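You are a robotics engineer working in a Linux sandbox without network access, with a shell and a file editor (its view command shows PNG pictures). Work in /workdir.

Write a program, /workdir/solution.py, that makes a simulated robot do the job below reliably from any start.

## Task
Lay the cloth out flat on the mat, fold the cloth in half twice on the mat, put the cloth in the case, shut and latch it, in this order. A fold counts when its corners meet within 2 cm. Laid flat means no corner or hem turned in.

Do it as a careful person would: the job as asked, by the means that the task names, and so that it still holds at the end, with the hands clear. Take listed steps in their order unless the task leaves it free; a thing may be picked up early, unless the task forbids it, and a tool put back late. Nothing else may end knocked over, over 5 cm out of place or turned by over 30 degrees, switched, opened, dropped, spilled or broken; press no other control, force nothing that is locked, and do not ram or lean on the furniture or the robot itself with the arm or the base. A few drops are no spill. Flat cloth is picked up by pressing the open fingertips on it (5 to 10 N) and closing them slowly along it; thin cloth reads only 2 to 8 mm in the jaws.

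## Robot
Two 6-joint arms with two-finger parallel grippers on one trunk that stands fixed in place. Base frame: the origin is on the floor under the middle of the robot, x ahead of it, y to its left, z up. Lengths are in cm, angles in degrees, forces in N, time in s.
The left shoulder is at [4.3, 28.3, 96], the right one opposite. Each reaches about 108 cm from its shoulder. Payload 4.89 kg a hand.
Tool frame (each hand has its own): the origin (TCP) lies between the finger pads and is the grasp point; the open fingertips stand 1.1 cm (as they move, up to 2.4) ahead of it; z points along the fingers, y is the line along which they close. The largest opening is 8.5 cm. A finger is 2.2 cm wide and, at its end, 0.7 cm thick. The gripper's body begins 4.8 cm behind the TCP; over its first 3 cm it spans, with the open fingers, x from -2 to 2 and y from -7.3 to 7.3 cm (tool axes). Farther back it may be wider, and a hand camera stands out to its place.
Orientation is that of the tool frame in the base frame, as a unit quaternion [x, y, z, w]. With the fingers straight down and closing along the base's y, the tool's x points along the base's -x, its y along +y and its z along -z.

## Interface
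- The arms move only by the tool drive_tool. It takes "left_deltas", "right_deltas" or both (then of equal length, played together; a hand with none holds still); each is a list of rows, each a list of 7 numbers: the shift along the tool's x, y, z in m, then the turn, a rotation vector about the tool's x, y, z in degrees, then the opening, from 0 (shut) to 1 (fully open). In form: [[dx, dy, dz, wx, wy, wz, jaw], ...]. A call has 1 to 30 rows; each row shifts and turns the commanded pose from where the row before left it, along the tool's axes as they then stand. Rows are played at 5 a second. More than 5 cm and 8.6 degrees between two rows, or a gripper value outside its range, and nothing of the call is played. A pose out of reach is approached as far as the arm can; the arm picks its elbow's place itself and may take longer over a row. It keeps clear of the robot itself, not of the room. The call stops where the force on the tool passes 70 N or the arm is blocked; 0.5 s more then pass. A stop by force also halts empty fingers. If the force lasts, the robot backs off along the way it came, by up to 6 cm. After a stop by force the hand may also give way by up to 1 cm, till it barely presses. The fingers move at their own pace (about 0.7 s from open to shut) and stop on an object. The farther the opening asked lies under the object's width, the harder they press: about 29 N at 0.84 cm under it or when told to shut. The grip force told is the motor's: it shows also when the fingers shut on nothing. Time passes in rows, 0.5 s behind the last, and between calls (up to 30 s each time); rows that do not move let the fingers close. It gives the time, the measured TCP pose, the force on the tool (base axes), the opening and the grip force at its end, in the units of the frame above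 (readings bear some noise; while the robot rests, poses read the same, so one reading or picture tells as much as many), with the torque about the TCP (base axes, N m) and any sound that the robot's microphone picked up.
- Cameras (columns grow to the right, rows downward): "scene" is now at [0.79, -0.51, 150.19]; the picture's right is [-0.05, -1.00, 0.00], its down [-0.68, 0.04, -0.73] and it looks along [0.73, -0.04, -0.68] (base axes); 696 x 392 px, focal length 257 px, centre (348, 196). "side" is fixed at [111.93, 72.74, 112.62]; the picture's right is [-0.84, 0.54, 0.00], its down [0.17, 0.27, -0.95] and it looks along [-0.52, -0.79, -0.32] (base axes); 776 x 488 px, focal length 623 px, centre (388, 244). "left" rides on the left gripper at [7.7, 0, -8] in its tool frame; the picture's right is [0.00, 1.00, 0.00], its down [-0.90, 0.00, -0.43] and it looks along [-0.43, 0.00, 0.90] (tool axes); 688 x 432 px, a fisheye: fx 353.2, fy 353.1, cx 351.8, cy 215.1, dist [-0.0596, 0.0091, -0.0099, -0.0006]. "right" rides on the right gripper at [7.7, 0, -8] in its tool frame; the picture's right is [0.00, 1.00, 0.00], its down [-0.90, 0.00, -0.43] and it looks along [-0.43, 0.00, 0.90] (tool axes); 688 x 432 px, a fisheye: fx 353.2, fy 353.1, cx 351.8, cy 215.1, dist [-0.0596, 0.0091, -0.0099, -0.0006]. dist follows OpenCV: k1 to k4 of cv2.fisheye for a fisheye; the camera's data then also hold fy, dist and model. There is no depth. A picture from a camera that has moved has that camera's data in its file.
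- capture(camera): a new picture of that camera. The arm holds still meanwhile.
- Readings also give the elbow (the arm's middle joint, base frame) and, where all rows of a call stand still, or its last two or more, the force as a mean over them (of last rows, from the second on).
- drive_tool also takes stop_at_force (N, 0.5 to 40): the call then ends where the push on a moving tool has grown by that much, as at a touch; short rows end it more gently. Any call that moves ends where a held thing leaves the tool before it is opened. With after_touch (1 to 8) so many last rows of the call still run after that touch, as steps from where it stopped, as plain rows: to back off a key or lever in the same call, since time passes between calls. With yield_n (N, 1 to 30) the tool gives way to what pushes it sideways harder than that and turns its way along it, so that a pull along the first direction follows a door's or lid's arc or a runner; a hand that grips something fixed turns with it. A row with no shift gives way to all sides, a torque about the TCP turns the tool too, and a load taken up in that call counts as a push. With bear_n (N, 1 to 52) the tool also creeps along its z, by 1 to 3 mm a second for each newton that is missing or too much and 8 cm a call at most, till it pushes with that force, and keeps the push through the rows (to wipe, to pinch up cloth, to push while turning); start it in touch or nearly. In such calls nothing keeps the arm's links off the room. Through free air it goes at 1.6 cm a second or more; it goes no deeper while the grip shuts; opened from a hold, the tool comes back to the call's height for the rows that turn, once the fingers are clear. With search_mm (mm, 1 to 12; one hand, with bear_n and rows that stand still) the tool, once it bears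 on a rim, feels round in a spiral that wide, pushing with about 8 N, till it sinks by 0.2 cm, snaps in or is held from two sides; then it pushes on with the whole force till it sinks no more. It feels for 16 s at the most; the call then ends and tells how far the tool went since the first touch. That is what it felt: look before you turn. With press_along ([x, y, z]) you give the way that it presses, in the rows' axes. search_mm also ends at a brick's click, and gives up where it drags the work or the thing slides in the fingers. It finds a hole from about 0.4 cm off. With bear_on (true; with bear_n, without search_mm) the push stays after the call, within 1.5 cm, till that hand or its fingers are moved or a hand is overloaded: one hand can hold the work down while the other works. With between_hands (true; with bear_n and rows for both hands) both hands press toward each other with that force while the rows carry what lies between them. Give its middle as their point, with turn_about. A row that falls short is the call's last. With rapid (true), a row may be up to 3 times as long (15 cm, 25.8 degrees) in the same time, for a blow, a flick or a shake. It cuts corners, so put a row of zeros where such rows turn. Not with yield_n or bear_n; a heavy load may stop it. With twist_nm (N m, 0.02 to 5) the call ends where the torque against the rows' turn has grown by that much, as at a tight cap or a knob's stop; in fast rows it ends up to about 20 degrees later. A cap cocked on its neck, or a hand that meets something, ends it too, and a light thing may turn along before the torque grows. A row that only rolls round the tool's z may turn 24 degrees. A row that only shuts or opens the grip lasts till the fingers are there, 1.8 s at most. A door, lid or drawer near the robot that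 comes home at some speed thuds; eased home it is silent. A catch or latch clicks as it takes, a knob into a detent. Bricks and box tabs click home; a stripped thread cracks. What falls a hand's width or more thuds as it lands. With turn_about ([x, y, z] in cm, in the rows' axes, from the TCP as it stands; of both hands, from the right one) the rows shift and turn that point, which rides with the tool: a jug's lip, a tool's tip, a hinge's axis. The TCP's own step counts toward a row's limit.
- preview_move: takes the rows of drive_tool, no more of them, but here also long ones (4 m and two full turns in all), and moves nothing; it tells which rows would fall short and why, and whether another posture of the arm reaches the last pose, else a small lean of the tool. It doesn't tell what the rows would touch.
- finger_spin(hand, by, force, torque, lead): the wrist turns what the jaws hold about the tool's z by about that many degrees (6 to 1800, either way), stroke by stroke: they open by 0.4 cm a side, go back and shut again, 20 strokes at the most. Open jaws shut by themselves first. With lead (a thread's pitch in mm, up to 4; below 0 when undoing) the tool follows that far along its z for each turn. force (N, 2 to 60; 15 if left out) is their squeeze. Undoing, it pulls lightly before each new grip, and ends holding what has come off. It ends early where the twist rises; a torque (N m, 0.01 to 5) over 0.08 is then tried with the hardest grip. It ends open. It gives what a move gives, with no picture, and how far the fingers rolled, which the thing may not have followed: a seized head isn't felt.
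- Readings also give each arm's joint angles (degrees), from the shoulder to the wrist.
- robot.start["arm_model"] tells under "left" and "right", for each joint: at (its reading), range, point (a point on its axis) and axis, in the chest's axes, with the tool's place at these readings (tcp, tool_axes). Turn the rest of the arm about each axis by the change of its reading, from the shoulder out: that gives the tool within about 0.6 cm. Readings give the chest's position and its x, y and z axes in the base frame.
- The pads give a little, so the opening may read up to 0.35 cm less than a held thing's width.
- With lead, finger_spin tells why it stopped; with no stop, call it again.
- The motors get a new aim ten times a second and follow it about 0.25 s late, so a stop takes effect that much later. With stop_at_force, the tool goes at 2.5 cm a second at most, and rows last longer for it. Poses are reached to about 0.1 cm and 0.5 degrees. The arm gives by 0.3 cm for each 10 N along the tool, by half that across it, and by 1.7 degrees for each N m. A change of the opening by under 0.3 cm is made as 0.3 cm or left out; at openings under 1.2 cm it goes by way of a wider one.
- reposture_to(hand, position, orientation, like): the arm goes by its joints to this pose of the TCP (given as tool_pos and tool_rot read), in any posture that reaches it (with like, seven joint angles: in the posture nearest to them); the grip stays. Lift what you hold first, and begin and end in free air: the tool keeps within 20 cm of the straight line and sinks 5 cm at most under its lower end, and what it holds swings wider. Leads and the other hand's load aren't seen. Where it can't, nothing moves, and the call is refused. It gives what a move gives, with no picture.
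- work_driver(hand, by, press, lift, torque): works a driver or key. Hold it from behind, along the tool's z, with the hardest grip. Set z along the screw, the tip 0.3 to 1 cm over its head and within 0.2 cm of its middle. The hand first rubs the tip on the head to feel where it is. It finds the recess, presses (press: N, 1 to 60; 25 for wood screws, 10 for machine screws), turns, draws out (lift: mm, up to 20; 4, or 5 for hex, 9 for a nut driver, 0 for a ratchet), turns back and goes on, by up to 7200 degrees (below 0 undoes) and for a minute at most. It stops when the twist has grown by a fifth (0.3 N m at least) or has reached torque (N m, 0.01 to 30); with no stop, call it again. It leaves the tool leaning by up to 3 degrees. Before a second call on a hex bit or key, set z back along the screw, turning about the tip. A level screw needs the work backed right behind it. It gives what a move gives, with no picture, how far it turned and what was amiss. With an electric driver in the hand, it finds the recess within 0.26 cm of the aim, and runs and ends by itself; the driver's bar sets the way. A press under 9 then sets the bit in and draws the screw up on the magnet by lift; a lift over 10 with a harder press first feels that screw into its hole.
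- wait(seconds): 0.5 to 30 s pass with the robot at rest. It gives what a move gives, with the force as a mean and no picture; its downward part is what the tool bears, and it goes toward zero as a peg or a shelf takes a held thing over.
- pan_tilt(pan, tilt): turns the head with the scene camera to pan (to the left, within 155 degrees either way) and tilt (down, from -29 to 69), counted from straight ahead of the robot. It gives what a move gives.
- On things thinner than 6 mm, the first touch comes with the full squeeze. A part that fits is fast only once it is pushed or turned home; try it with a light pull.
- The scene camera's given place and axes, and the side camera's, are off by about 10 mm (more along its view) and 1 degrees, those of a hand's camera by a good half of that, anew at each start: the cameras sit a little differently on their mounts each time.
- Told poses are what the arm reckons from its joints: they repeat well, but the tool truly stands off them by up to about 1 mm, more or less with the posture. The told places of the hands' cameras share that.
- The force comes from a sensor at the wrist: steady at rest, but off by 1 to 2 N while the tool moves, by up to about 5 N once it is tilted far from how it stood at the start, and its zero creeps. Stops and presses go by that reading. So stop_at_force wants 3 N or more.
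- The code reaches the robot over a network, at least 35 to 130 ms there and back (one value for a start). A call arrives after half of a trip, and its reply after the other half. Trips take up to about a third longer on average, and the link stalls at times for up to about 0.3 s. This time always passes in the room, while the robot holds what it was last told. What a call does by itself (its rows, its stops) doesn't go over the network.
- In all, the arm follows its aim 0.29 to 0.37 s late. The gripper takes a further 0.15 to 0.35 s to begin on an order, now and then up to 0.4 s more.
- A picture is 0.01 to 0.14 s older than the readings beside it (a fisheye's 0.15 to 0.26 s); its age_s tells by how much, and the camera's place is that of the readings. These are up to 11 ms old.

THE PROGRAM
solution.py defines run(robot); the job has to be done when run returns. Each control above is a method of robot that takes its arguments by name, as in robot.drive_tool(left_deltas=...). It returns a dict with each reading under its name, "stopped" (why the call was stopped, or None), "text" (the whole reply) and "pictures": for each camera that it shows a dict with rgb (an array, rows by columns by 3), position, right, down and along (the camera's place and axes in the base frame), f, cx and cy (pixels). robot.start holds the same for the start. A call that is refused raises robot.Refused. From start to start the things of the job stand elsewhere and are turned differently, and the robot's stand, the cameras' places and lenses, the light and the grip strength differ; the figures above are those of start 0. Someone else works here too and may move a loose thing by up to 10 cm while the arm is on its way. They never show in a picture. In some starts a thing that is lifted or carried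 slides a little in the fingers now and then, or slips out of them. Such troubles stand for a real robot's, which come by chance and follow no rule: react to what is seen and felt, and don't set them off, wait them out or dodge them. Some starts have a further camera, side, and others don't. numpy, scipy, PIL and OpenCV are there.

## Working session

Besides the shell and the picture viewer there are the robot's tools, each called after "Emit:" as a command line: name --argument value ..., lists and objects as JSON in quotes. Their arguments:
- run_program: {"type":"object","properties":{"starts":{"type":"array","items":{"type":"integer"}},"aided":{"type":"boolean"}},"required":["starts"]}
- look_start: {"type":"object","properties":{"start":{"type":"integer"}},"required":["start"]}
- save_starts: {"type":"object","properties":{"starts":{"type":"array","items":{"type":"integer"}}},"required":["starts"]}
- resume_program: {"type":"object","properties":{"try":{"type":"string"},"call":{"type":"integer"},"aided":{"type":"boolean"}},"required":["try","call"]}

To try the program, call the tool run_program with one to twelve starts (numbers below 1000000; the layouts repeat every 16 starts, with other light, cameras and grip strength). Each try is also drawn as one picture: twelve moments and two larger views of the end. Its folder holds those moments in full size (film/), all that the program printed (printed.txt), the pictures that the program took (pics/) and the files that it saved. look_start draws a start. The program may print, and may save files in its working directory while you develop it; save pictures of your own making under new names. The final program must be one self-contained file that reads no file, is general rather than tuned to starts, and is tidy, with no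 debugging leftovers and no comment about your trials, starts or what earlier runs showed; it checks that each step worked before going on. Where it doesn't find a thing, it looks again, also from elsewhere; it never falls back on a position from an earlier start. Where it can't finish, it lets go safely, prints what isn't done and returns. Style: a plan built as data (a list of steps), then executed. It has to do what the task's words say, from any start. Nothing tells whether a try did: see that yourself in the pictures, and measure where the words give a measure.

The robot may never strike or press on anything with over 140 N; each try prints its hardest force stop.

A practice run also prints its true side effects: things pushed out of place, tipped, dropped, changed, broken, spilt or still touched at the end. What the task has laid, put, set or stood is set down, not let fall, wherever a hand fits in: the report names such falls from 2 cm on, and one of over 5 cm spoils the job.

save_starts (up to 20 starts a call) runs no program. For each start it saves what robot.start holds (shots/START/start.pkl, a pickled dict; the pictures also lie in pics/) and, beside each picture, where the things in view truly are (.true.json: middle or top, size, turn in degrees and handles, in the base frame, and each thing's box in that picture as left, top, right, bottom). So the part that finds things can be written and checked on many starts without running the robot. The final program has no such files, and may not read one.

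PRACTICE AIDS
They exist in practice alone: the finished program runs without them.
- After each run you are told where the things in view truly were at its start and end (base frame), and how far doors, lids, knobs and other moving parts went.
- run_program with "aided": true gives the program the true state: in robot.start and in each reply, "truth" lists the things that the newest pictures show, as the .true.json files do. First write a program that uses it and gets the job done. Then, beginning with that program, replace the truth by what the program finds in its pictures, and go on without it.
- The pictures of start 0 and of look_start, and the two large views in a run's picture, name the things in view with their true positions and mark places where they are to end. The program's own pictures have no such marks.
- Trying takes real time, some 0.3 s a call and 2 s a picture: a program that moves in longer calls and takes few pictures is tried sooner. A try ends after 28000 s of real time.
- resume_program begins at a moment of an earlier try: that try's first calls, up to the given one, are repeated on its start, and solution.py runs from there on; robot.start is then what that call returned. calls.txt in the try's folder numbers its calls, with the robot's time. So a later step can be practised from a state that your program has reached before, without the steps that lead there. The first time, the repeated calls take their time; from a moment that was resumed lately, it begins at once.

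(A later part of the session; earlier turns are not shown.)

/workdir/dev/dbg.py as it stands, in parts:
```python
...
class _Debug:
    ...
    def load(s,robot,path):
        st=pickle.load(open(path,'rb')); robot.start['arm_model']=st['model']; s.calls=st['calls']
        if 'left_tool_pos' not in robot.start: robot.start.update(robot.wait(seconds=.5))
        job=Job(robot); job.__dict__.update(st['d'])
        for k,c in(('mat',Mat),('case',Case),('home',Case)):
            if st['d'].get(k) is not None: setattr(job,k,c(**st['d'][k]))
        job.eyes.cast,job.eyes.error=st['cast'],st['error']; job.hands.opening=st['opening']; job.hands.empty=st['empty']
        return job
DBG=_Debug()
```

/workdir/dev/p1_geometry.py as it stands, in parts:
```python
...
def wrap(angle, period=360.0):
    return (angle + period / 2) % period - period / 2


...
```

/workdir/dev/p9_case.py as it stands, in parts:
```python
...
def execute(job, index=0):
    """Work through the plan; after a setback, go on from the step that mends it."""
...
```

```bash
cd /workdir/dev; cat p3_vision.py p4_survey.py
```

```text
# ---------------------------------------------------------------- pictures

UNSEEN, OTHER_THING, TABLE, MAT, YELLOW, TEAL = range(6)


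def chroma(rgb):
    """Red and blue against green as log ratios, and the brightness."""
    light = cv2.GaussianBlur(np.asarray(rgb, np.float32), (0, 0), 0.8) + 6
    ratios = np.log(light[..., ::2] / light[..., 1:2])
    return ratios, light.max(axis=2)


def colour_cast(view):
    """How a camera tints the brown table top."""
    ratios, brightness = chroma(view.picture["rgb"])
    top = Grid((92, 0), (56, 100), 1.0)
    samples = view.from_above(top, TABLE_GUESS, ratios)[view.from_above(top, TABLE_GUESS, brightness) > 35]
    samples = samples[(samples[:, 1] > -0.6) & (samples[:, 0] - samples[:, 1] > 0.1) & (samples[:, 0] > -0.1)]
    if len(samples) < 300:
        return None
    centre = np.median(samples, axis=0)
    for _ in range(3):
        gaps = np.linalg.norm(samples - centre, axis=1)
        centre = np.median(samples[gaps <= np.median(gaps)], axis=0)
    return centre - (0.19, -0.23)


def classify(rgb, cast):
    ratios, brightness = chroma(rgb)
    red, blue = np.moveaxis(ratios - cast, 2, 0)
    kinds = np.full(red.shape, OTHER_THING, np.uint8)
    lit = brightness > 28
    kinds[lit & (red - blue > 0.18) & (red > 0.06)] = TABLE
    kinds[lit & (blue - red > 0.12) & (blue > 0.06)] = MAT
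    kinds[lit & (red < -0.42) & (blue < 0.14)] = TEAL
    kinds[lit & (blue < -0.45) & (red > -0.15) & (red < 0.1 - 0.45 * blue)] = YELLOW
    kinds[(kinds == TABLE) & ~thick(kinds == TABLE, 3)] = OTHER_THING    # streaks of sheen on the cloth
    return kinds


def grown(mask, cells):
    disc = cv2.getStructuringElement(cv2.MORPH_ELLIPSE, (2 * cells + 1,) * 2)
    return cv2.dilate(mask.astype(np.uint8), disc) > 0


def thick(mask, cells):
    """The mask without its thin streaks."""
    return grown(~grown(~mask, cells), cells)


def largest_patch(mask):
    count, labels, stats, _ = cv2.connectedComponentsWithStats(mask.astype(np.uint8))
    if count < 2:
        return np.zeros(mask.shape, bool)
    return labels == 1 + np.argmax(stats[1:, cv2.CC_STAT_AREA])


def outline(mask):
    """The outer boundary of the largest patch, as (row, column) pairs."""
    contours, _ = cv2.findContours(mask.astype(np.uint8), cv2.RETR_EXTERNAL, cv2.CHAIN_APPROX_NONE)
    if not contours:
        return np.zeros((0, 2), int)
    return max(contours, key=cv2.contourArea)[:, 0, ::-1]


class Grid:
    """A window of square cells on the table; rows run along x and columns along y."""

    def __init__(self, centre, size, cell):
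        self.cell = cell
        self.origin = np.asarray(centre[:2]) - np.asarray(size) / 2
        shape = np.round(np.broadcast_to(size, 2) / cell).astype(int)
        self.points = self.place(np.moveaxis(np.indices(shape), 0, 2))

    def place(self, cells):
        return self.origin + np.asarray(cells) * self.cell

    def at_level(self, z):
        return np.dstack([self.points, np.full(self.points.shape[:2], z)])


class DrapedGrid(Grid):
    """A grid that droops over the table's near edge as the cloth does."""

    RADIUS = 1.6

    def __init__(self, job, centre, size, cell):
        super().__init__(centre, size, cell)
        over = np.maximum(job.brink - job.mat.local(self.points)[..., 0], 0)
        bend = np.minimum(over / self.RADIUS, np.pi / 2)
        back, down = over - self.RADIUS * np.sin(bend), over + self.RADIUS * (1 - np.cos(bend) - bend)
        self.droop = np.dstack([back[..., None] * heading(job.mat.yaw), -down])

    def at_level(self, z):
        return super().at_level(z) + self.droop


class View:
    """A picture, with the kind of thing in each pixel and the camera's corrected place."""

    def __init__(self, camera, picture, tool_axes=None):
        self.camera, self.picture, self.tool_axes = camera, picture, tool_axes
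        self.kinds = None
        self.focal = np.array([picture["f"], picture.get("fy", picture["f"])])
        self.middle = np.array([picture["cx"], picture["cy"]])
        self.fisheye = np.array(picture["dist"]) if picture.get("model") == "fisheye" else None
        self.mount(np.zeros(6))

    def mount(self, error):
        """Correct for a hand camera's shift and turn on its mount."""
        self.position = np.array(self.picture["position"], float)
        self.axes = np.column_stack([self.picture[name] for name in ("right", "down", "along")])
        if self.tool_axes is not None:
            self.position += self.tool_axes @ error[:3]
            self.axes = self.axes @ Rotation.from_rotvec(error[3:], degrees=True).as_matrix()

    def pixels(self, points):
        local = (points - self.position) @ self.axes
        radius = np.maximum(np.linalg.norm(local[..., :2], axis=-1), 1e-9)
        angle = np.minimum(np.arctan2(radius, local[..., 2]), 1.25)
        if self.fisheye is None:
            reach = np.tan(angle)
        else:
            reach = angle * np.polyval([*self.fisheye[::-1], 1], angle ** 2)
        return self.middle + self.focal * local[..., :2] * (reach / radius)[..., None]

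    def rays(self, pixels):
        flat = (np.asarray(pixels, float) - self.middle) / self.focal
        if self.fisheye is not None:
            flat = cv2.fisheye.undistortPoints(flat[None], np.eye(3), self.fisheye)[0]
        return np.column_stack([flat, np.ones(len(flat))]) @ self.axes.T

    def shadow(self, rays, z):
        """Where rays from the camera meet the level z."""
        return self.position[:2] + rays[:, :2] * ((z - self.position[2]) / rays[:, 2])[:, None]

    def from_above(self, grid, z, layer=None):
        """What the camera sees in each cell of a grid at level z."""
        where = self.pixels(grid.at_level(z)).astype(np.float32)
        return cv2.remap(self.kinds if layer is None else layer, where, None, cv2.INTER_NEAREST)


class Eyes:
    """The cameras, with what has been learnt of their tint and their mounts."""

    def __init__(self, robot, hands):
        self.robot, self.hands = robot, hands
        self.cast = {}
        self.error = {camera: np.zeros(6) for camera in (*HANDS, "scene")}

    def look(self, *cameras):
        self.hands.wait()
        views = []
        for camera in cameras:
            picture = self.robot.capture(camera=camera)["pictures"][camera]
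            view = View(camera, picture, self.hands.frame(camera)[1] if camera in HANDS else None)
            view.mount(self.error[camera])
            if self.cast.get(camera) is None:
                self.cast[camera] = colour_cast(view)
            view.kinds = classify(picture["rgb"], 0 if self.cast[camera] is None else self.cast[camera])
            DBG.view(view)  #DBG
            views.append(view)
        return views


# ---------------------------------------------------------------- the mat

MAT_THICKNESS = 0.2


@dataclass
class Mat:
    centre: np.ndarray
    yaw: float
    size: np.ndarray
    z: float

    def local(self, points):
        ahead = heading(self.yaw)
        return (points - self.centre) @ np.column_stack([ahead, across(ahead)])

    def place(self, x, y):
        ahead = heading(self.yaw)
        return self.centre + x * ahead + y * across(ahead)

    def overhang(self, points):
        return (np.abs(self.local(points)) - self.size / 2).max(axis=-1)


def spot_mat(view):
    """The mat's rough place in the head camera's picture, or None."""
    grid = Grid((88, 0), (70, 160), 0.5)
    blue = view.from_above(grid, TABLE_GUESS) == MAT
    blue = largest_patch(cv2.morphologyEx(blue.astype(np.uint8), cv2.MORPH_OPEN, np.ones((5, 5))))
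    if blue.sum() * grid.cell ** 2 < 350:
        return None
    centre, size, yaw = cv2.minAreaRect(grid.points[blue].astype(np.float32))
    return Mat(np.array(centre), wrap(yaw, 90), np.full(2, max(size)), TABLE_GUESS)


def mat_edge_pixels(view, mat):
    """Pixels on the boundary between the mat and the bare table."""
    ratios, _ = chroma(view.picture["rgb"])
    blueness = ratios[..., 1] - ratios[..., 0]
    is_mat, is_table = view.kinds == MAT, view.kinds == TABLE
    if not is_mat.any() or not is_table.any():
        return np.zeros((0, 2))
    level = (np.median(blueness[is_mat]) + np.median(blueness[is_table])) / 2
    bluer = blueness > level
    solid = [~grown(~mask, 2) for mask in (is_mat, is_table, view.kinds == OTHER_THING)]
    edge = bluer & grown(~bluer, 1) & grown(solid[0], 5) & grown(solid[1], 6)
    edge &= ~grown(solid[2] | (view.kinds >= YELLOW), 6)
    pixels = np.argwhere(edge)[::3, ::-1].astype(float)
    if len(pixels):
        pixels = pixels[np.abs(mat.overhang(view.shadow(view.rays(pixels), mat.z))) < 6]
    return pixels


def calibrate(views, mat):
    """Fit the mat and both hand cameras' mount errors to the mat's edges in many views."""
    edges = [(view, mat_edge_pixels(view, mat)) for view in views]
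    edges = [(view, pixels) for view, pixels in edges if len(pixels) > 30]
    if any(sum(view.camera == hand for view, _ in edges) < 3 for hand in HANDS):
        raise Trouble("the mat's edges do not show in enough pictures")

    def unpack(values):
        return Mat(values[:2], values[2], values[3:5], mat.z), dict(zip(HANDS, values[5:].reshape(2, 6)))

    def misfit(values):
        fitted, errors = unpack(values)
        gaps = [0.3 * values[5:]]
        for view, pixels in edges:
            view.mount(errors[view.camera])
            gaps.append(fitted.overhang(view.shadow(view.rays(pixels), mat.z)))
        return np.concatenate(gaps)

    values = np.concatenate([mat.centre, [mat.yaw], mat.size, np.zeros(12)])
    for scale in (1.0, 0.15):
        fit = least_squares(misfit, values, loss="cauchy", f_scale=scale, max_nfev=25)
        values = fit.x
    DBG.log("calib", np.round(values, 2), "med", np.round(np.median(np.abs(fit.fun)), 3), [len(p) for _, p in edges])  #DBG
    if np.median(np.abs(fit.fun)) > 0.2:
        raise Trouble("the pictures of the mat do not agree")
    return unpack(values)


def find_brink(views, mat):
    """Where the table ends toward the robot, as an x in the mat's axes."""
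    xs = -mat.size[0] / 2 - np.arange(1, 20, 0.1)
    lines = np.array([[np.append(mat.place(x, y), mat.z - MAT_THICKNESS) for x in xs] for y in range(-25, 26)])
    ends = []
    for view in views:
        for kinds in cv2.remap(view.kinds, view.pixels(lines).astype(np.float32), None, cv2.INTER_NEAREST):
            end = np.argmax(kinds != TABLE)
            if end > 0 and (kinds[end:end + 20] == OTHER_THING).all():
                ends.append(xs[end])
    agreeing = np.abs(np.subtract.outer(ends, ends)) < 0.4
    DBG.log("brink", np.percentile(ends or [0], [10, 30, 50, 70, 90]), len(ends), agreeing.sum(axis=1).max(initial=0))  #DBG
    if agreeing.sum(axis=1).max(initial=0) < 25:
        raise Trouble("the table's edge does not show")
    return float(np.median(np.array(ends)[agreeing[agreeing.sum(axis=1).argmax()]]))


# ---------------------------------------------------------------- the case

CASE_HALF = 9.3                # half the outer width of the square box
CASE_HEIGHT = 5.8
HINGE_BACK = 9.5               # hinge axis behind the box's middle
LID_LENGTH = 18.9
LID_OPEN = 112.0
LATCH_FRONT = 9.9              # latch pivot ahead of the box's middle
LATCH_HEIGHT = 3.8
LATCH_LENGTH = 2.5


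@dataclass
class Case:
    centre: np.ndarray
    yaw: float                 # the way that its latch faces
    z: float
    lid: float = LID_OPEN

    def place(self, front, left=0.0, up=0.0):
        ahead = heading(self.yaw)
        return np.append(self.centre + front * ahead + left * across(ahead), self.z + up)

    def on_lid(self, out, left=0.0, above=0.0, angle=None):
        """A point so far out from the hinge and so far off the lid's outer face."""
        c, s = heading(self.lid if angle is None else angle)
        return self.place(out * c - above * s - HINGE_BACK, left, CASE_HEIGHT + out * s + above * c)

    def box_corners(self):
        return np.array([self.place(a * CASE_HALF, b * CASE_HALF, up)
                         for a in (-1, 1) for b in (-1, 1) for up in (0, CASE_HEIGHT)])

    def lid_corners(self, ceiling):
        """The corners of as much of the lid as lies under a given level."""
        length = min(LID_LENGTH, (ceiling - self.z - CASE_HEIGHT) / max(heading(self.lid)[1], 0.01))
        return np.array([self.on_lid(out, side * CASE_HALF, above)
                         for out in (0, length) for side in (-1, 1) for above in (0, 0.25)])

    def lid_surface(self):
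        """Points all over the lid, to keep the arm clear of."""
        return np.array([self.on_lid(out, left) for out in np.linspace(0, LID_LENGTH + 1, 9)
                         for left in np.linspace(-CASE_HALF, CASE_HALF, 9)])


def case_outline(view):
    """Rays to the case's outline, but for the stretches where something hides it."""
    teal = largest_patch(cv2.morphologyEx((view.kinds == TEAL).astype(np.uint8), cv2.MORPH_CLOSE, np.ones((7, 7))))
    cells = outline(teal)[::3]
    dark = np.asarray(view.picture["rgb"]).max(axis=2) < 62
    hidden = (view.kinds == YELLOW) | ~grown(~(dark & (view.kinds == OTHER_THING)), 2)
    hidden[[0, -1]] = hidden[:, [0, -1]] = True
    cells = cells[~grown(hidden, 7)[tuple(cells.T)]]
    rays = view.rays(cells[:, ::-1]) if len(cells) > 20 else np.zeros((0, 3))
    return rays[rays[:, 2] < -0.3 * np.linalg.norm(rays, axis=1)]


def case_misfit(case, outlines):
    """How far each point of the seen outlines lies from the outline that this case would have."""
    gaps = []
    for view, rays in outlines:
        parts = case.box_corners(), case.lid_corners(view.position[2] - 1)
        points = view.shadow(rays, case.z)
        gap = np.min([outside_hull(points, view.shadow(part - view.position, case.z)) for part in parts], axis=0)
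        gaps.append(gap * rays[:, 2] / np.linalg.norm(rays, axis=1))
    return np.concatenate(gaps)


def fit_case(views, guesses, free_lid=False):
    """The case whose outline suits the views best, and the share of outline that it explains."""
    outlines = [(view, case_outline(view)) for view in views]
    outlines = [(view, rays) for view, rays in outlines if len(rays) > 20]
    if not outlines:
        return guesses[0], 0.0

    def refine(guess, scale):
        def unpack(values):
            return replace(guess, centre=values[:2], yaw=values[2], lid=values[3] if free_lid else guess.lid)

        start = [*guess.centre, guess.yaw] + [guess.lid] * free_lid
        fit = least_squares(lambda values: case_misfit(unpack(values), outlines), start, loss="cauchy",
                            f_scale=scale, max_nfev=15, x_scale=[1, 1, 4, 4][:len(start)])
        return unpack(fit.x), float(np.mean(np.abs(fit.fun) < 0.5))

    return max((refine(refine(guess, 2.0)[0], 0.3) for guess in guesses), key=lambda result: result[1])


def spot_case(view, z):
    """The rough middle of the case in the head camera's picture, or None."""
    grid = Grid((88, 0), (70, 180), 0.5)
    teal = largest_patch(view.from_above(grid, z + CASE_HEIGHT / 2) == TEAL)
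    if teal.sum() * grid.cell ** 2 < 80:
        return None
    points = grid.points[teal]
    span = np.linalg.norm(points - view.position[:2], axis=1)
    return points[span < span.min() + 22].mean(axis=0)


# ---------------------------------------------------------------- the job

class Job:
    """The robot and what it knows of the table."""

    def __init__(self, robot):
        self.robot = robot
        self.hands = Hands(robot)
        self.eyes = Eyes(robot, self.hands)
        self.mat = None
        self.brink = None      # the table's near edge, as an x in the mat's axes
        self.case = None
        self.home = None       # where the case belongs
        self.side = 27.0       # the cloth's side, measured anew once it lies flat
        self.shape = None      # the cloth as last seen, as long as it has not been touched
        self.setbacks = 0

    @property
    def safe_z(self):
        """A height at which the fingertips pass over the open lid."""
        return (self.mat.z if self.mat else TABLE_GUESS) + 29

    def raised(self, hand_pose):
        """The upright pose at the safe height over a lower one."""
        return hand_pose if hand_pose[2] >= self.safe_z else pose(hand_pose, self.safe_z, hand_pose[3])

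    def rise(self, *hands):
        z = self.safe_z
        low = {hand: self.raised(self.hands.pose(hand)) for hand in hands if self.hands.pose(hand)[2] < z - 0.5}
        if low:
            self.hands.go(low)

    def travel(self, goals, openings=None):
        """Bring hands to their goals by way of the safe height."""
        routes = {hand: [self.raised(self.hands.pose(hand)), self.raised(goal), goal] for hand, goal in goals.items()}
        self.hands.go(routes, openings=openings)

    def rest_pose(self, hand):
        return pose((50, 47 * SIDE[hand]), self.safe_z + 6)

    def rest(self, *hands):
        away = [hand for hand in hands if distance(self.hands.pose(hand), self.rest_pose(hand)) > 2]
        if away:
            self.travel({hand: self.rest_pose(hand) for hand in away})

    def view_pose(self, point, height, yaw=0.0, lean=0.0):
        """A pose from which a point on the table shows in the part of the picture free of fingers."""
        back = (height + 10) * np.tan(np.radians(13 + lean)) - 7.7
        return pose(point - back * heading(yaw), self.mat.z + height, yaw, lean * heading(yaw))


def head_views(job):
    """Pictures of the head camera, each in another direction."""
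    for pan, tilt in ((0, 42), (-20, 45), (20, 45), (0, 55)):
        job.robot.pan_tilt(pan=pan, tilt=tilt)
        yield job.eyes.look("scene")[0]


def survey_mat(job):
    """Find the mat, feel its height and calibrate the hand cameras on it."""
    hands = job.hands
    job.rest(*HANDS)
    hands.set_opening(dict.fromkeys(HANDS, 0))
    hands.wait(1)
    hands.empty = {hand: hands.width(hand) for hand in HANDS}
    hands.set_opening(dict.fromkeys(HANDS, FULL_OPENING))
    job.mat = next(filter(None, map(spot_mat, head_views(job))), None)
    if job.mat is None:
        raise Trouble("the mat is nowhere to be seen")
    views = []
    for hand in HANDS:
        for height, yaw, lean in ((40, 0, 0), (33, -75, 12), (30, 45, -5), (29, -25, 25)):
            job.travel({hand: job.view_pose(job.mat.centre, height, yaw * SIDE[hand], lean)})
            views += job.eyes.look(hand)
        job.rest(hand)

    grid = Grid(job.mat.centre, 24, 0.5)
    bare = views[0].from_above(grid, job.mat.z) == MAT
    room = np.minimum(cv2.distanceTransform(bare.astype(np.uint8), cv2.DIST_L2, 3) * grid.cell, 6)
    room -= 0.1 * np.linalg.norm(grid.points - job.mat.place(-10, 8), axis=2)
    spot = grid.place(np.unravel_index(np.argmax(room), room.shape))
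    job.travel({"left": pose(spot, job.mat.z + 3)}, {"left": 1.5})
    if not hands.touch({"left": shifted(hands.pose("left"), z=-7)}):
        raise Trouble("the mat was not felt")
    job.mat.z = hands.pose("left")[2]
    job.travel({"left": job.rest_pose("left")}, {"left": FULL_OPENING})
    job.mat, errors = calibrate(views, job.mat)
    job.eyes.error.update(errors)


def survey_brink(job):
    """Find the table's near edge, over which a hem can be taken by its faces."""
    near = job.mat.place(-job.mat.size[0] / 2, 0)
    job.travel({hand: job.view_pose(near + (0, 13 * SIDE[hand]), 30) for hand in HANDS},
               dict.fromkeys(HANDS, FULL_OPENING))
    job.brink = find_brink(job.eyes.look(*HANDS), job.mat)


def find_case(job, free_lid=False):
    """Look at the case from two sides with the right hand's camera; search anew if it has gone."""
    def look_near(point):
        views = []
        for sideways, yaw in ((9, -25), (-7, 20)):
            job.travel({"right": job.view_pose(point + (0, sideways), 44, yaw, 4)}, {"right": FULL_OPENING})
            views += job.eyes.look("right")
        return views

    def places():
        if job.case:
            yield job.case.centre
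        job.rest(*HANDS)
        for view in head_views(job):
            yield spot_case(view, job.mat.z)

    for point in places():
        if point is None:
            continue
        views = look_near(point)
        case, share = fit_case(views, [job.case], free_lid) if job.case else (None, 0)
        if share < 0.7:
            lids = (LID_OPEN, 50, 0) if free_lid else (LID_OPEN,)
            guesses = [Case(point, yaw, job.mat.z - 0.1, lid) for yaw in range(0, 360, 45) for lid in lids]
            case, share = fit_case(views, guesses, free_lid)
        DBG.log("case", case, round(share, 2), "TRUE", DBG.truth.get("case"), DBG.truth.get("case lid", {}).get("now"))  #DBG
        if share > 0.6:
            job.case = case
            return views
    raise Trouble("the case is nowhere to be seen")
```

```bash
cd /workdir/dev; cat p5_shape.py p7_spread.py dbg.py e45.py build.py
```

```text
# ---------------------------------------------------------------- the cloth as it is seen

BLUNT = 0.9                    # a corner that falls so far short of its sides' crossing is turned in


class Shape:
    """The cloth's silhouette at one level, as all given views agree on it."""

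    def __init__(self, job, views, grid, z=None):
        self.grid, self.views = grid, views
        z = z or job.mat.z + 0.2
        kinds = np.array([view.from_above(grid, z) for view in views])
        for view, layer in zip(views, kinds):
            latch = job.case.place(LATCH_FRONT + 1.2, 0, LATCH_HEIGHT + 0.6)
            near = np.linalg.norm(grid.points - view.shadow(latch[None] - view.position, z), axis=2) < 3.8
            layer[near & (layer == YELLOW)] = UNSEEN
        kinds[(kinds == TABLE) & (job.mat.overhang(grid.points) < -1)] = OTHER_THING
        bare = ((kinds == TABLE) | (kinds == MAT)).any(axis=0)
        yellow = (kinds == YELLOW).any(axis=0) & ~bare
        streak = int(np.ceil(0.4 / grid.cell))
        self.mask = largest_patch(~thick(~yellow, streak) & ~bare)
        self.hidden = thick(~bare & ~self.mask, streak)
        self.contour = grid.place(outline(self.mask))
        self.points = grid.points[self.mask]
        self.area = len(self.points) * grid.cell ** 2

    @property
    def middle(self):
        return self.points.mean(axis=0)

    def inward(self, point, radius=4.0):
        """From a point of the outline into the cloth."""
        return unit(self.points[np.linalg.norm(self.points - point, axis=1) < radius].mean(axis=0) - point)

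    def angles(self, radius):
        """The angle that the cloth fills round each point of the outline."""
        cells = int(round(radius / self.grid.cell))
        disc = cv2.getStructuringElement(cv2.MORPH_ELLIPSE, (2 * cells + 1,) * 2).astype(np.float32)
        filled = cv2.filter2D((self.hidden | self.mask).astype(np.float32), -1, disc / disc.sum())
        return 360 * filled[tuple(outline(self.mask).T)]

    def tips(self):
        """The outline's jutting points, the sharpest first."""
        if not self.area:
            return []
        score = self.angles(1.5) + self.angles(4.5)
        tips = []
        for index in np.argsort(score):
            if score[index] < 300 and all(distance(self.contour[index], tip) > 4 for tip in tips):
                tips.append(self.contour[index])
        return tips

    def tip_near(self, point, within):
        """The jutting point that is nearest to a given one, or None."""
        tips = [tip for tip in self.tips() if distance(tip, point) < within]
        return min(tips, key=lambda tip: distance(tip, point), default=None)

    def edge_near(self, point, inward):
        """Where a finger that passes the point on its way inward meets the cloth."""
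        offsets = self.points - point
        depths = offsets[np.abs(offsets @ across(inward)) < 1.1] @ inward
        depths = depths[np.abs(depths) < 4]
        if not len(depths) or depths.min() < -3.8:
            raise Trouble("the cloth is no longer where it was")
        return point + depths.min() * inward

    def corner_near(self, point, *ways):
        """A corner near the point, from where the outline begins along two ways that lead into the cloth."""
        offsets = self.contour[np.linalg.norm(self.contour - point, axis=1) < 5] - point
        if not len(offsets):
            raise Trouble("the cloth is no longer where it was")
        return point + sum(np.percentile(offsets @ way, 10) * way for way in ways)

    def squareness(self, corner):
        """How many degrees the outline round a corner is off a right angle."""
        index = np.argmin(np.linalg.norm(self.contour - corner, axis=1))
        return max(abs(self.angles(radius)[index] - 92) for radius in (2.0, 4.5))

    def box(self):
        """The corners of the smallest rectangle round the cloth: near left, far left, far right, near right."""
        centre, size, yaw = cv2.minAreaRect(self.contour.astype(np.float32))
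        ahead = heading(wrap(yaw, 90))
        axes = np.array([ahead, across(ahead)])
        half = np.abs((self.contour - centre) @ axes.T).max(axis=0)
        return centre + np.array([(-1, 1), (1, 1), (1, -1), (-1, -1)]) * half @ axes

    def quad(self):
        """The points of the outline that reach farthest into the corners of its box."""
        box = self.box()
        diagonals = [unit(box[i] - box[i - 1]) + unit(box[i] - box[i - 3]) for i in range(4)]
        return np.array([self.contour[np.argmax(self.contour @ way)] for way in diagonals])

    def corners(self):
        """Where straight lines along the four sides cross, in the order of the box."""
        box = self.box()
        lines = []
        for start, end in zip(box, np.roll(box, -1, axis=0)):
            along, length = unit(end - start), distance(start, end)
            way, out = (self.contour - start) @ along, (self.contour - start) @ across(along)
            own = (np.abs(way / length - 0.5) < 0.38) & (out > -4)
            slope, offset = np.polyfit(way[own], out[own], 1) if own.sum() > 5 else (0, 0)
            normal = across(along) - slope * along
            lines.append([*normal, normal @ start + offset])
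        pairs = np.stack([lines, np.roll(lines, 1, axis=0)], axis=1)
        return np.linalg.solve(pairs[..., :2], pairs[..., 2:])[..., 0]

    def gaps(self, points):
        """How far each of the points is from the outline."""
        return np.array([np.linalg.norm(self.contour - point, axis=1).min() for point in points])


def side_lengths(corners):
    """The lengths of the left, far, right and near sides."""
    return np.linalg.norm(corners - np.roll(corners, -1, axis=0), axis=1)


def look_at_cloth(job, point, hands=HANDS):
    """The cloth's shape, seen from two sides by the hands that are free."""
    views = []
    spots = {hand: [point + (-2, 13 * SIDE[hand])] for hand in hands}
    if len(hands) == 1:
        spots[hands[0]].append(point + (-4, 1 * SIDE[hands[0]]))
    for turn in range(3 - len(hands)):
        job.travel({hand: job.hands.arm[hand].drawn_in(job.view_pose(spots[hand][turn], 36)) for hand in hands},
                   dict.fromkeys(hands, FULL_OPENING))
        views += job.eyes.look(*hands)
    shape = Shape(job, views, Grid(point, (60, 76), 0.15))
    if shape.area < 50:
        raise Trouble("the cloth is not where it was")
    DBG.cloth("look"); DBG.log("area", round(shape.area))  #DBG
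    DBG.top("look", Grid(shape.middle, 40, 0.12), job.mat.z, views, shape.tips(), [])  #DBG
    return shape


def current_shape(job):
    """The cloth's shape as last seen or, if that is out of date, found anew from the head camera on."""
    shape, job.shape = job.shape, None
    if shape:
        return shape
    job.rest(*HANDS)
    for view in head_views(job):
        rough = Shape(job, [view], Grid(job.mat.place(8, 0), (76, 130), 0.5))
        if rough.area > 40:
            return look_at_cloth(job, rough.middle, HANDS if abs(rough.middle[1]) < 25 else
                                 ["left" if rough.middle[1] > 0 else "right"])
    raise Trouble("the cloth is nowhere to be seen")


def lies_flat(job, shape):
    """Whether the silhouette is a whole square on the mat, with no corner or hem turned in."""
    corners = shape.corners()
    sides = side_lengths(corners)
    diagonals = np.linalg.norm(corners[:2] - corners[2:], axis=1)
    DBG.log("flat?", sides, diagonals, "gaps", shape.gaps(corners), "hem", np.abs(outside_hull(shape.contour, corners)).max().round(2), "over", job.mat.overhang(shape.contour).max().round(1))  #DBG
    return (sides.min() > 0.8 * job.side and np.ptp(sides) < 1.2 and np.ptp(diagonals) < 2.0
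            and shape.gaps(corners).max() < BLUNT and np.abs(outside_hull(shape.contour, corners)).max() < 0.9
            and job.mat.overhang(shape.contour).max() < 0)


def lies_folded(job, shape, folds):
    """Whether the silhouette is that of the square folded so often with its corners together."""
    corners = shape.corners()
    wanted = job.side / np.array([2, folds, 2, folds])
    excess = side_lengths(corners) - wanted
    DBG.log("folded?", folds, excess, "gaps", shape.gaps(corners), "out", outside_hull(shape.contour, corners).max().round(2))  #DBG
    return (-1.5 < excess.min() and excess.max() < 2.0 and shape.gaps(corners).max() < 1.5
            and outside_hull(shape.contour, corners).max() < 1.3 and job.mat.overhang(shape.contour).max() < 0.5)


# ---------------------------------------------------------------- laying the cloth out

MARGIN = 2.0                   # from the mat's near edge to the laid cloth


def near_line(job):
    return MARGIN - job.mat.size[0] / 2


def trail_out(job):
    """Hang the cloth from the left hand and trail it toward the left; give its shape and far tip."""
    hands, mat = job.hands, job.mat
    start, end = mat.place(-7, middle_line(job) - 13), mat.place(-7, middle_line(job) + 29)
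    carry(job, {"left": [at_height(hands.pose("left"), mat.z + 28), pose(start, mat.z + 37, -90)]}, 18)
    hands.wait()
    carry(job, {"left": [pose(start + (0, 4), mat.z + 31, -90), pose(end - (0, 12), mat.z + 4, -90),
                         pose(end, mat.z + 1.5, -90)]}, 13)
    shape = look_at_cloth(job, end - (0, 27), ["right"])
    return shape, shape.contour[np.argmax(np.linalg.norm(shape.contour - end, axis=1))]


def lay_away(job, longest, drop):
    """Hang the cloth taut between both hands and trail it onto the table, away from the robot."""
    start, end, y = near_line(job) - 4.5, near_line(job) + drop, middle_line(job)
    hang_abreast(job, (start, y, drop + 2, 0), min(hand_span(job), longest - 6))
    span = pull_taut(job, longest)
    carry(job, abreast(job, [(start + 3, y, drop - 4, 0), (end - 7, y, 4, 0), (end, y, 1.5, 0)], span), 10)


def lay_toward(job):
    """Hang the cloth by the hem that is held and trail it onto the mat, toward the robot."""
    hem, side = near_line(job), job.side
    hang_abreast(job, (hem + side + 6, 0, side + 0.5, 20), hand_span(job))
    span = pull_taut(job, max(side - 2 * HEM_INSET, hand_span(job)) + 0.5)
    carry(job, abreast(job, [(hem + side + 1, 0, side - 6, 25), (hem + 10, 0, 4.5, 42), (hem + 2, 0, 1.3, 48)], span), 9)
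    slip_off(job, -heading(job.mat.yaw), *HANDS)


def first_tip(job, shape):
    """A tip that the left hand can pinch; after a setback, another one."""
    tips = [tip for tip in shape.tips()
            if job.mat.local(tip)[0] > job.brink + 2 and pinch_at(job, "left", tip, shape.inward(tip))]
    if tips:
        return tips[job.setbacks % min(len(tips), 3)]
    return shape.contour[np.argmin(np.linalg.norm(shape.contour - job.hands.arm["left"].base[:2], axis=1))]


def open_up(job, shape):
    """From a heap to a cloth that lies open, with a free hem toward the robot.

    Trailed from any point, the cloth's far tip is a corner; trailed from that, the opposite one.
    Held at these two and trailed again, it is a triangle whose apex is a neighbour of both.
    """
    hands = job.hands
    tip = first_tip(job, shape)
    for enough in (0.87, 0.85, 0.75):
        job.rest("right")
        take_tip(job, "left", shape, tip)
        shape, tip = trail_out(job)
        DBG.log("LENGTH", round(distance(tip, hands.pose("left")[:2]), 1))  #DBG
        if distance(tip, hands.pose("left")[:2]) > enough * job.side:
            break
        let_go(job, "left")
    else:
        raise Trouble("no corner of the cloth came free")
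    take_tip(job, "right", shape, tip)
    lay_away(job, 1.3 * job.side, 0.82 * job.side)
    let_go(job, "left")
    held = hands.pose("right")[:2]
    shape = look_at_cloth(job, held + (-10, 17), ["left"])
    apex = shape.contour[np.argmin(shape.contour[:, 0])]
    if shape.area < 0.75 * job.side ** 2 and distance(apex, held) > 0.62 * job.side:
        take_tip(job, "left", shape, apex, thickest=0.275)
        lay_away(job, job.side - 2, job.side - 2)
        let_go(job, "left")
    let_go(job, "right")


def near_hem(job, shape):
    """The left and right ends of a long, straight stretch of outline that faces the robot, or None."""
    left, right = shape.corners()[[0, 3]]
    along, offsets = unit(left - right), shape.contour - right
    ways = offsets[np.abs(offsets @ across(along)) < 1.8] @ along
    if not len(ways) or not 0.75 * job.side < np.ptp(ways) < job.side + 3:
        return None
    ends = right + np.outer([ways.max(), ways.min()], along)
    DBG.log("hem?", ends.ravel(), round(distance(*ends), 1), "bulge", round(shape.gaps(np.linspace(*ends, 20)).max(), 1), "sq", [round(shape.squareness(e)) for e in shape.quad()[[0, 3]]])  #DBG
    on_table = job.mat.local(ends)[:, 0].min() > job.brink + 0.3
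    return ends if on_table and shape.gaps(np.linspace(*ends, 20)).max() < 2.5 else None


def blunt_corners(job, shape):
    """Corners of an open cloth that are turned in a little: each one's place, way inward and depth."""
    corners = shape.corners()
    sides = side_lengths(corners)
    whole = np.abs(sides - job.side) < 1.8
    square = whole[3] and np.abs(outside_hull(shape.contour, corners)).mean() < 0.5
    return [(corner, unit(corners[index - 2] - corner), gap)
            for index, (corner, gap) in enumerate(zip(corners, shape.gaps(corners)))
            if BLUNT < gap < 3 and square and (whole.all() or index in (0, 3))]


def spread_cloth(job):
    """Lay the cloth out flat on the mat."""
    shape = current_shape(job)
    done = []
    while not lies_flat(job, shape):
        if len(done) > 14:
            raise Trouble("the cloth would not lie flat")
        layings = [deed for deed in done if deed != "ironed"]
        openness = shape.area / job.side ** 2
        hem = near_hem(job, shape) if openness > (0.56 if "opened" in layings[-2:] or not done else 0.75) else None
        blunt = blunt_corners(job, shape) if openness > 0.9 and done[-1:] != ["ironed"] else []
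        DBG.log("CHOOSE", done, round(openness, 2), hem is not None, len(blunt))  #DBG
        if hem is None:
            open_up(job, shape)
            done.append("opened")
        elif blunt:
            for corner, inward, gap in blunt:
                hand = "left" if inward[1] < 0 else "right"
                job.rest(OTHER[hand])
                iron(job, {hand: (corner, inward)}, min(2 * gap + 2.5, 7))
            done.append("ironed")
        elif distance(*hem) > job.side - 2 and layings[-1:] != ["toward"]:
            take_hem(job, shape, hem)
            lay_toward(job)
            done.append("toward")
        else:
            take_hem(job, shape, hem, min(4.0, (distance(*hem) - 16) / 2))
            lay_away(job, job.side - 2, job.side - 2)
            let_go(job, *HANDS)
            done.append("away")
        shape = look_at_cloth(job, job.mat.place(-3, middle_line(job) / 2))
    job.side, job.shape = side_lengths(shape.corners()).mean(), shape


import os, pickle, time
np.set_printoptions(precision=2, suppress=True, linewidth=200)
class TimeUp(Exception): pass
def pick():
    for i in range(999):
        try: os.close(os.open('/tmp/lock%d'%i,os.O_CREAT|os.O_EXCL)); return i
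        except FileExistsError: pass
class _Debug:
    def __init__(s): s.f=None; s.n=0; s.views=[]; s.t=0; s.truth={}; s.t0=time.time(); s.calls=0
    def log(s,*a):
        if s.f is None: s.f=open('log.txt','w')
        print('[%d %.0fs]'%(s.calls,s.t),*a,file=s.f,flush=True)
    def drive(s,h,opt):
        r=h.reading; s.t=r['time_s']
        extra=[l for l in r['text'].split('\n') if any(w in l for w in ('sound','heard','click','thud','short'))]
        s.log('  drive',opt or '',' | '.join('%s %s w%.2f F%s'%(k[0],np.round(h.pose(k),1),h.width(k),np.round(h.force(k),1)) for k in HANDS),(r['stopped'] or '')[:90],extra or '')
    def view(s,v):
        s.log('  view',v.camera,len(s.views)); s.views.append(v)
        if len(s.views)>12: s.views[-13]=None
        pickle.dump((v.camera,v.picture,v.tool_axes,v.position,v.axes,dict(s.truth)),open('view%03d.pkl'%(len(s.views)-1),'wb')) if s.keep else None
    keep=False
    def wrap(s,robot):
        class W:
            def __getattr__(w,k):
                a=getattr(robot,k)
                if k in('start','Refused'): return a
                def f(**kw):
                    if s.t>s.limit: s.log('TIME LIMIT'); raise TimeUp()
                    r=a(**kw); s.calls+=1
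                    for t in r.get('truth') or []: s.truth.setdefault(t['name'],{}).update(t)
                    return r
                return f
        for t in robot.start.get('truth') or []: s.truth.setdefault(t['name'],{}).update(t)
        return W()
    def cloth(s,tag=''):
        t=s.truth.get('cloth')
        if t: s.log('TRUE cloth',tag,t['own_corners'],'top',t['top_z'],s.gaps())
    def gaps(s):
        t=s.truth.get('cloth')
        if not t: return ''
        K=np.array(t['own_corners']); return 'd01,12,23,30,02,13=%s open %.2f'%(np.round([distance(K[a],K[b]) for a,b in((0,1),(1,2),(2,3),(3,0),(0,2),(1,3))],1),t['lies_open'])
    def save(s,name,img):
        s.n+=1; cv2.imwrite('d%03d_%s.jpg'%(s.n,name),img); s.log('  saved d%03d_%s'%(s.n,name))
    def top(s,name,grid,z,views,marks=(),lines=()):
        ims=[]
        for v in views:
            im=v.from_above(grid,z,np.ascontiguousarray(v.picture['rgb'][:,:,::-1]))
            px=lambda p:tuple(int(round(x)) for x in ((np.asarray(p[:2])-grid.origin)/grid.cell)[::-1])
            for l in lines: cv2.polylines(im,[np.array([px(p) for p in l])],True,(255,255,255),1)
            t=s.truth.get('cloth')
            if t:
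                for p in t['own_corners']: cv2.circle(im,px(p),4,(0,255,0),1)
            for p in marks: cv2.drawMarker(im,px(p),(0,0,255),cv2.MARKER_CROSS,9,1)
            ims.append(im[::-1,::-1])
        s.save(name,np.hstack(ims))
    stop_at=99; most=99; limit=1e9
    def stop(s,i): return i>=s.stop_at
    def give_up(s,n): return n>=s.most
    def photo(s,job,cam=None):
        if cam: im=job.robot.capture(camera=cam)['pictures'][cam]['rgb'][60:,100:600,::-1]
        else:
            try:
                p=job.robot.capture(camera='side')['pictures']['side']; v=View('side',p); c=np.array(s.truth['cloth']['centre']) if 'cloth' in s.truth else np.append(job.mat.centre,80)
                x,y=np.clip(v.pixels(c).astype(int),(130,130),(640,355)); im=p['rgb'][y-130:y+130,x-130:x+130,::-1]
            except Exception: im=job.robot.capture(camera='scene')['pictures']['scene']['rgb'][20:320,190:500,::-1]
        s.save('photo',np.ascontiguousarray(im))
    def state(s,job,name):
        d={k:v for k,v in job.__dict__.items() if k not in('robot','hands','eyes','shape')}
        for k in('mat','case','home'):
            if d.get(k) is not None: d[k]=dict(d[k].__dict__)
        pickle.dump(dict(d=d,cast=job.eyes.cast,error=job.eyes.error,model=job.robot.start['arm_model'],opening=job.hands.opening,empty=job.hands.empty,calls=s.calls),open('state_%s_%d.pkl'%(name,s.calls),'wb'))
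    def load(s,robot,path):
        st=pickle.load(open(path,'rb')); robot.start['arm_model']=st['model']; s.calls=st['calls']
        if 'left_tool_pos' not in robot.start: robot.start.update(robot.wait(seconds=.5))
        job=Job(robot); job.__dict__.update(st['d'])
        for k,c in(('mat',Mat),('case',Case),('home',Case)):
            if st['d'].get(k) is not None: setattr(job,k,c(**st['d'][k]))
        job.eyes.cast,job.eyes.error=st['cast'],st['error']; job.hands.opening=st['opening']; job.hands.empty=st['empty']
        return job
DBG=_Debug()




def run(robot):
    DBG.limit=700; DBG.stop_at=6
    try: execute(Job(DBG.wrap(robot)))
    except TimeUp: print('time up')
import sys,glob,os
os.chdir('/workdir/dev')
final=sys.argv[1]=='final'
parts=sorted(glob.glob('p[0-9]_*.py'))
src=[open(p).read() for p in parts]
if final:
    out=''.join(l for l in ''.join(src).splitlines(True) if '#DBG' not in l).rstrip()+'\n'
    assert 'DBG' not in out
else:
    out=src[0]+open('dbg.py').read()+''.join(src[1:])+'\n'+(open(sys.argv[1]).read() if sys.argv[1]!='lib' else '')
compile(out,'s','exec')
open('/workdir/dev/lib.py' if sys.argv[1]=='lib' else '/workdir/solution.py','w').write(out)
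```

```bash
cd /workdir/dev; cat p9_case.py
```

```text
# ---------------------------------------------------------------- handling the case

def check_case_in_place(job):
    """Make sure with one picture that the case still stands where it was last seen."""
    view = job.eyes.look("right")[0]
    rays = case_outline(view)
    share = np.mean(np.abs(case_misfit(job.case, [(view, rays)])) < 0.8) if len(rays) > 20 else 0.0
    DBG.log("in place?", round(share, 2), len(rays))  #DBG
    if share < 0.5:
        DBG.save("moved", view.picture["rgb"][:, :, ::-1])  #DBG
        raise Trouble("the case has been moved")


def carrying_route(job, goal):
    """Poses of the right hand, on a side wall, that take the case from its place to a goal."""
    case, arm = job.case, job.hands.arm["right"]
    turn = wrap(goal.yaw - case.yaw)
    options = []
    for turn in (turn, turn - np.copysign(360, turn)):
        shares = np.linspace(0, 1, 3 + int(abs(turn) / 15))
        cases = [replace(case, centre=case.centre + share * (goal.centre - case.centre), yaw=case.yaw + share * turn)
                 for share in shares]
        for wall in (-1, 1):
            for front, flip in ((-1.0, 180), (1.0, 0)):
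                route = [pose(stage.place(front, wall * (CASE_HALF - 0.15)), case.z + 3.0,
                              wrap(case.yaw + flip) + share * turn) for stage, share in zip(cases, shares)]
                if arm.can_follow(route):
                    room = min(arm.clearance(shifted(step, z=up), stage.lid_surface())
                               for step, stage in zip(route, cases) for up in (0, 6, 12))
                    options.append((min(room, 3) - abs(turn) / 200, room, route))
    DBG.log("carry options", [round(o[1], 1) for o in options])  #DBG
    if not options or max(option[1] for option in options) < 0:
        return None
    return max(options, key=lambda option: option[0])[2]


def move_case(job, goal):
    """Carry the open case by a side wall, just clear of the table, and set it down at the goal."""
    hands = job.hands
    for _ in range(4):
        if distance(job.case.centre, goal.centre) < 2.5 and abs(wrap(job.case.yaw - goal.yaw)) < 12:
            return
        halfway = replace(goal, yaw=job.case.yaw + wrap(goal.yaw - job.case.yaw) / 2)
        stage, route = next(((stage, route) for stage in (goal, halfway) if (route := carrying_route(job, stage))),
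                            (None, None))
        if route is None:
            raise Trouble("the hand cannot take the case")
        job.travel({"right": shifted(route[0], z=9)}, {"right": 5.0})
        check_case_in_place(job)
        hands.go({"right": shifted(route[0], z=4)}, openings={"right": 3.0})
        if hands.touch({"right": route[0]}, 5.0):
            raise Trouble("the fingers met the case's rim")
        hands.set_opening({"right": 0})
        hands.go({"right": shifted(route[0], z=0.9)}, 4)
        if hands.holds("right"):
            hands.go({"right": [shifted(step, z=0.9) for step in route[1:]]}, 10)
            hands.touch({"right": route[-1]}, 8.0)
            job.case = replace(job.case, centre=stage.centre, yaw=stage.yaw)
        hands.set_opening({"right": 3.0})
        find_case(job)
    raise Trouble("the case did not get to its place")


def clear_mat(job):
    """Set the case aside, its lid turned away, so that the hands have room over the mat."""
    job.rest("left")
    find_case(job)
    job.home = job.home or job.case
    move_case(job, replace(job.case, centre=job.mat.place(-5, -45), yaw=job.mat.yaw + 90))


def return_case(job):
    """Put the case back where it stood."""
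    job.rest("left")
    find_case(job, free_lid=True)
    move_case(job, job.home)


LID_GAP = 2.8                  # the jaws' opening round the lid


def lid_route(case, corner, swing, flip):
    """Poses with the jaws loosely round a front corner of the lid, from open to nearly shut.

    The hand leans ever more toward the given side, so that the lid rests on the lower finger.
    """
    outward = heading(case.yaw + corner * swing)
    route = []
    for angle in np.linspace(case.lid - 3.5, 3, 12):
        lean = np.radians(np.clip(92 - angle, 0, 48))
        along = np.append(-np.sin(lean) * outward, -np.cos(lean))
        spot = case.on_lid(LID_LENGTH - 1.4, corner * (CASE_HALF - 1.4), 0, angle)
        normal = case.on_lid(0, 0, 1, angle) - case.on_lid(0, 0, 0, angle)
        closing = unit(normal - (normal @ along) * along)
        axes = np.column_stack([np.cross(flip * closing, along), flip * closing, along])
        route.append(pose_of(spot + closing * LID_GAP / 2 - TIP * along, axes))
    route = np.array(route)
    route[:, 3] = np.degrees(np.unwrap(np.radians(route[:, 3])))
    return [*route, shifted(route[-1], *(3.5 * outward))]


def shut_lid(job):
    """Tip the lid over and ease it down."""
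    hands = job.hands
    find_case(job, free_lid=True)
    if job.case.lid > 70:
        routes = (lid_route(job.case, corner, swing, flip)
                  for swing in (0, 45, 90, 120) for corner in (-1, 1) for flip in (-1, 1))
        route = next(filter(hands.arm["right"].can_follow, routes), None)
        if route is None:
            raise Trouble("the lid is out of reach")
        job.travel({"right": shifted(route[0], z=5)}, {"right": LID_GAP})
        check_case_in_place(job)
        if hands.touch({"right": route[0]}):
            raise Trouble("the fingers met the lid's edge")
        hands.go({"right": route[1:-2]}, 10)
        hands.go({"right": route[-2:]}, 3)
        DBG.log("lid sounds", hands.heard("thud"))  #DBG
        job.case = replace(job.case, lid=0.0)
        find_case(job, free_lid=True)
    if job.case.lid > 5:
        raise Trouble("the lid is not shut")
    job.case = replace(job.case, lid=0.0)


def latch_is_shut(job):
    """Whether, seen from above, the yellow latch lies flat against the case's front."""
    case = job.case
    point = case.place(LATCH_FRONT + 1)[:2]
    yaw = wrap(case.yaw - 90, 180)
    job.travel({"right": job.view_pose(point, 18, yaw)}, {"right": FULL_OPENING})
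    view = job.eyes.look("right")[0]
    grid = Grid(point, 10, 0.1)
    yellow = grid.points[largest_patch(view.from_above(grid, case.z + LATCH_HEIGHT + 1) == YELLOW)]
    if len(yellow) < 50:
        raise Trouble("the latch is not where it was")
    reach = np.percentile((yellow - case.centre) @ heading(case.yaw), 99)
    DBG.log("latch reach", round(reach, 2), DBG.truth.get("case latch", {}).get("now")); DBG.top("latch", grid, case.z + LATCH_HEIGHT + 1, [view])  #DBG
    return reach < LATCH_FRONT + LATCH_LENGTH / 2


def shut_latch(job):
    """Sweep the shut fingers up along the latch's tip until it clicks home."""
    hands, arm = job.hands, job.hands.arm["right"]
    if latch_is_shut(job):
        return
    case = job.case
    yaw = wrap(case.yaw, 180)
    start = arm.within_reach(pose(case.place(LATCH_FRONT + LATCH_LENGTH + 2.4), case.z + 0.9, yaw), heading(yaw))
    start[:2] += 2 * np.radians(start[4:])
    inward = -heading(case.yaw)
    job.travel({"right": shifted(start, *-inward, z=8)}, {"right": 0})
    check_case_in_place(job)
    hands.go({"right": [shifted(start, *-inward), start]}, 6)
    hands.trace({"right": [shifted(start, *(3.8 * inward), z=3.9)]}, 2)
    DBG.log("click", hands.heard("click"))  #DBG
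    hands.go({"right": shifted(start, z=7)}, 8)
    find_case(job)
    if not latch_is_shut(job):
        raise Trouble("the latch did not take")


# ---------------------------------------------------------------- the plan

def withdraw(job):
    job.rest(*HANDS)


PLAN = [
    ("find the mat", survey_mat),
    ("find the table's edge", survey_brink),
    ("make room on the mat", clear_mat),
    ("lay the cloth out flat", spread_cloth),
    ("fold the cloth once", fold_first),
    ("fold the cloth again", fold_second),
    ("put the cloth in the case", stow_cloth),
    ("put the case back", return_case),
    ("shut the lid", shut_lid),
    ("latch the lid", shut_latch),
    ("bring the hands clear", withdraw),
]
MOST_SETBACKS = 12


def release_safely(job):
    """Bring the free hands clear, lay whatever is still held on the mat, and let go."""
    hands = job.hands
    held = [hand for hand in HANDS if hands.holds(hand)]
    for hand in sorted(set(HANDS) - set(held), key=lambda hand: -hands.pose(hand)[2]):
        job.rest(hand)
    if not held:
        return
    now = {hand: hands.pose(hand) for hand in held}
    if min(step[2] for step in now.values()) > job.mat.z + 8:
        shift = job.mat.place(-4, middle_line(job)) - np.mean([step[:2] for step in now.values()], axis=0)
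        hands.trace({hand: [job.raised(step), *(
            hands.arm[hand].within_reach(pose(step[:2] + shift + (ahead, 0), job.mat.z + height, step[3]))
            for ahead, height in ((-2, 33), (8, 6)))] for hand, step in now.items()})
    hands.touch({hand: at_height(hands.pose(hand), job.mat.z + 2.0) for hand in held}, 6.0)
    hands.set_opening(dict.fromkeys(held, 3.0))
    job.rise(*held)


def execute(job, index=0):
    """Work through the plan; after a setback, go on from the step that mends it."""
    actions = [action for _, action in PLAN]
    while index < len(PLAN):
        name, action = PLAN[index]
        DBG.state(job, str(index)); DBG.log("STEP", name)  #DBG
        if DBG.stop(index): return  #DBG
        try:
            action(job)
            index += 1
        except (Trouble, job.robot.Refused) as trouble:
            print(f"Setback in '{name}': {trouble}.")
            DBG.log("TROUBLE", trouble)  #DBG
            job.setbacks += 1
            if isinstance(trouble, Rumpled):
                index = actions.index(spread_cloth)
            try:
                release_safely(job)
            except (Trouble, job.robot.Refused) as further:
                print(f"While letting go: {further}.")
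            if job.setbacks > MOST_SETBACKS:
                print("Not done: " + "; ".join(name for name, _ in PLAN[index:]) + ".")
                return
            if DBG.give_up(job.setbacks): return  #DBG
    print("The cloth is folded and in the case, which is shut and latched.")


def run(robot):
    robot = DBG.wrap(robot)  #DBG
    execute(Job(robot))
```

```bash
cd /workdir/dev; cat > e48.py <<'E'
def run(robot):
    DBG.stop_at=7; DBG.most=1
    job=DBG.load(DBG.wrap(robot), '/workdir/runs/079_start53/state_5_191.pkl')
    execute(job,5)
E
python3 build.py e48.py; python3 lint.py 2>&1 | tail -20; ls ../runs | tail -3; ls ../runs/079_start53 | head -50
```

```text
unused local job in at_brink
unused local stations in at_brink
unused local y in at_brink
unused local shape in take_hem
unused local mat in take_hem
unused local inward in take_hem
unused local way in slip_off
unused local job in abreast
unused local stations in abreast
unused local span in abreast
unused local pull in pull_taut
unused local square in blunt_corners
unused local stations in route
unused local grip in route
unused local wall in carrying_route
unused local front in carrying_route
unused local flip in carrying_route
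unused globals {'pick'}
unused method Shape corner_near
long lines 
079_start60
079_start61
079_start63
calls.txt
d001_look.jpg
d002_close.jpg
d003_look.jpg
d004_close.jpg
d005_photo.jpg
d006_look.jpg
d007_close.jpg
d008_photo.jpg
d009_look.jpg
d010_brink.jpg
d011_brink.jpg
d012_photo.jpg
d013_photo.jpg
d014_photo.jpg
d015_photo.jpg
d016_photo.jpg
d017_look.jpg
d018_brink.jpg
d019_brink.jpg
d020_photo.jpg
d021_photo.jpg
d022_photo.jpg
d023_photo.jpg
d024_photo.jpg
d025_hemboth.jpg
d026_photo.jpg
d027_look.jpg
d028_photo.jpg
d029_photo.jpg
d030_look.jpg
d031_photo.jpg
d032_photo.jpg
d033_photo.jpg
d034_look.jpg
film
film.png
log.txt
pics
printed.txt
solution.py
state_0_0.pkl
state_1_36.pkl
state_2_40.pkl
state_3_67.pkl
state_4_158.pkl
state_5_191.pkl
state_6_228.pkl
```

Emit:
resume_program --try "079_start53" --call 191 --aided true

```text
start 53: the program ran to its end; ended at 506 s after 80 calls; force stops 0; side effects: none; picture: runs/080_start53/film.png
truly, at the start (base frame, cm): cloth middle [83.2, 34.0, 75.6], its own corners [[90.8, 39.0, 74.1], [88.7, 31.2, 74.1], [74.1, 25.0, 74.1], [86.0, 38.8, 79.0]], 30% lying open; mat top [86.0, 0.0, 74.2], turned -90.0 degrees; case top [76.9, -27.3, 74.5], turned 7.0 degrees; case lid middle [75.2, -14.4, 88.9], turned to 112.0 degrees (shut 0.0, open 112.0); case middle [77.0, -27.8, 77.0], turned 7.0 degrees; case latch middle [78.4, -38.6, 78.4], turned to 75.0 degrees (shut 0.0, open 75.0)
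truly, at the end (base frame, cm): cloth middle [77.1, -43.6, 77.1], its own corners [[71.7, -34.6, 75.5], [74.2, -50.5, 74.5], [74.6, -51.8, 74.5], [66.7, -39.7, 77.3]], 30% lying open; mat top [86.0, 0.0, 74.2], turned -90.0 degrees; case top [81.7, -44.9, 74.4], turned 180.0 degrees; case lid middle [81.6, -58.1, 88.7], turned to 112.0 degrees (shut 0.0, open 112.0)
truly, parts that move: case lid turns from 0 (shut) to 112 (open) degrees: 112 at the start, 112 to 112 on the way, 112 at the end; case latch turns from 0 (shut) to 75 (open) degrees: 75 at the start, 75 to 75 on the way, 75 at the end
Setback in 'put the cloth in the case': the cloth does not lie in the case.
```

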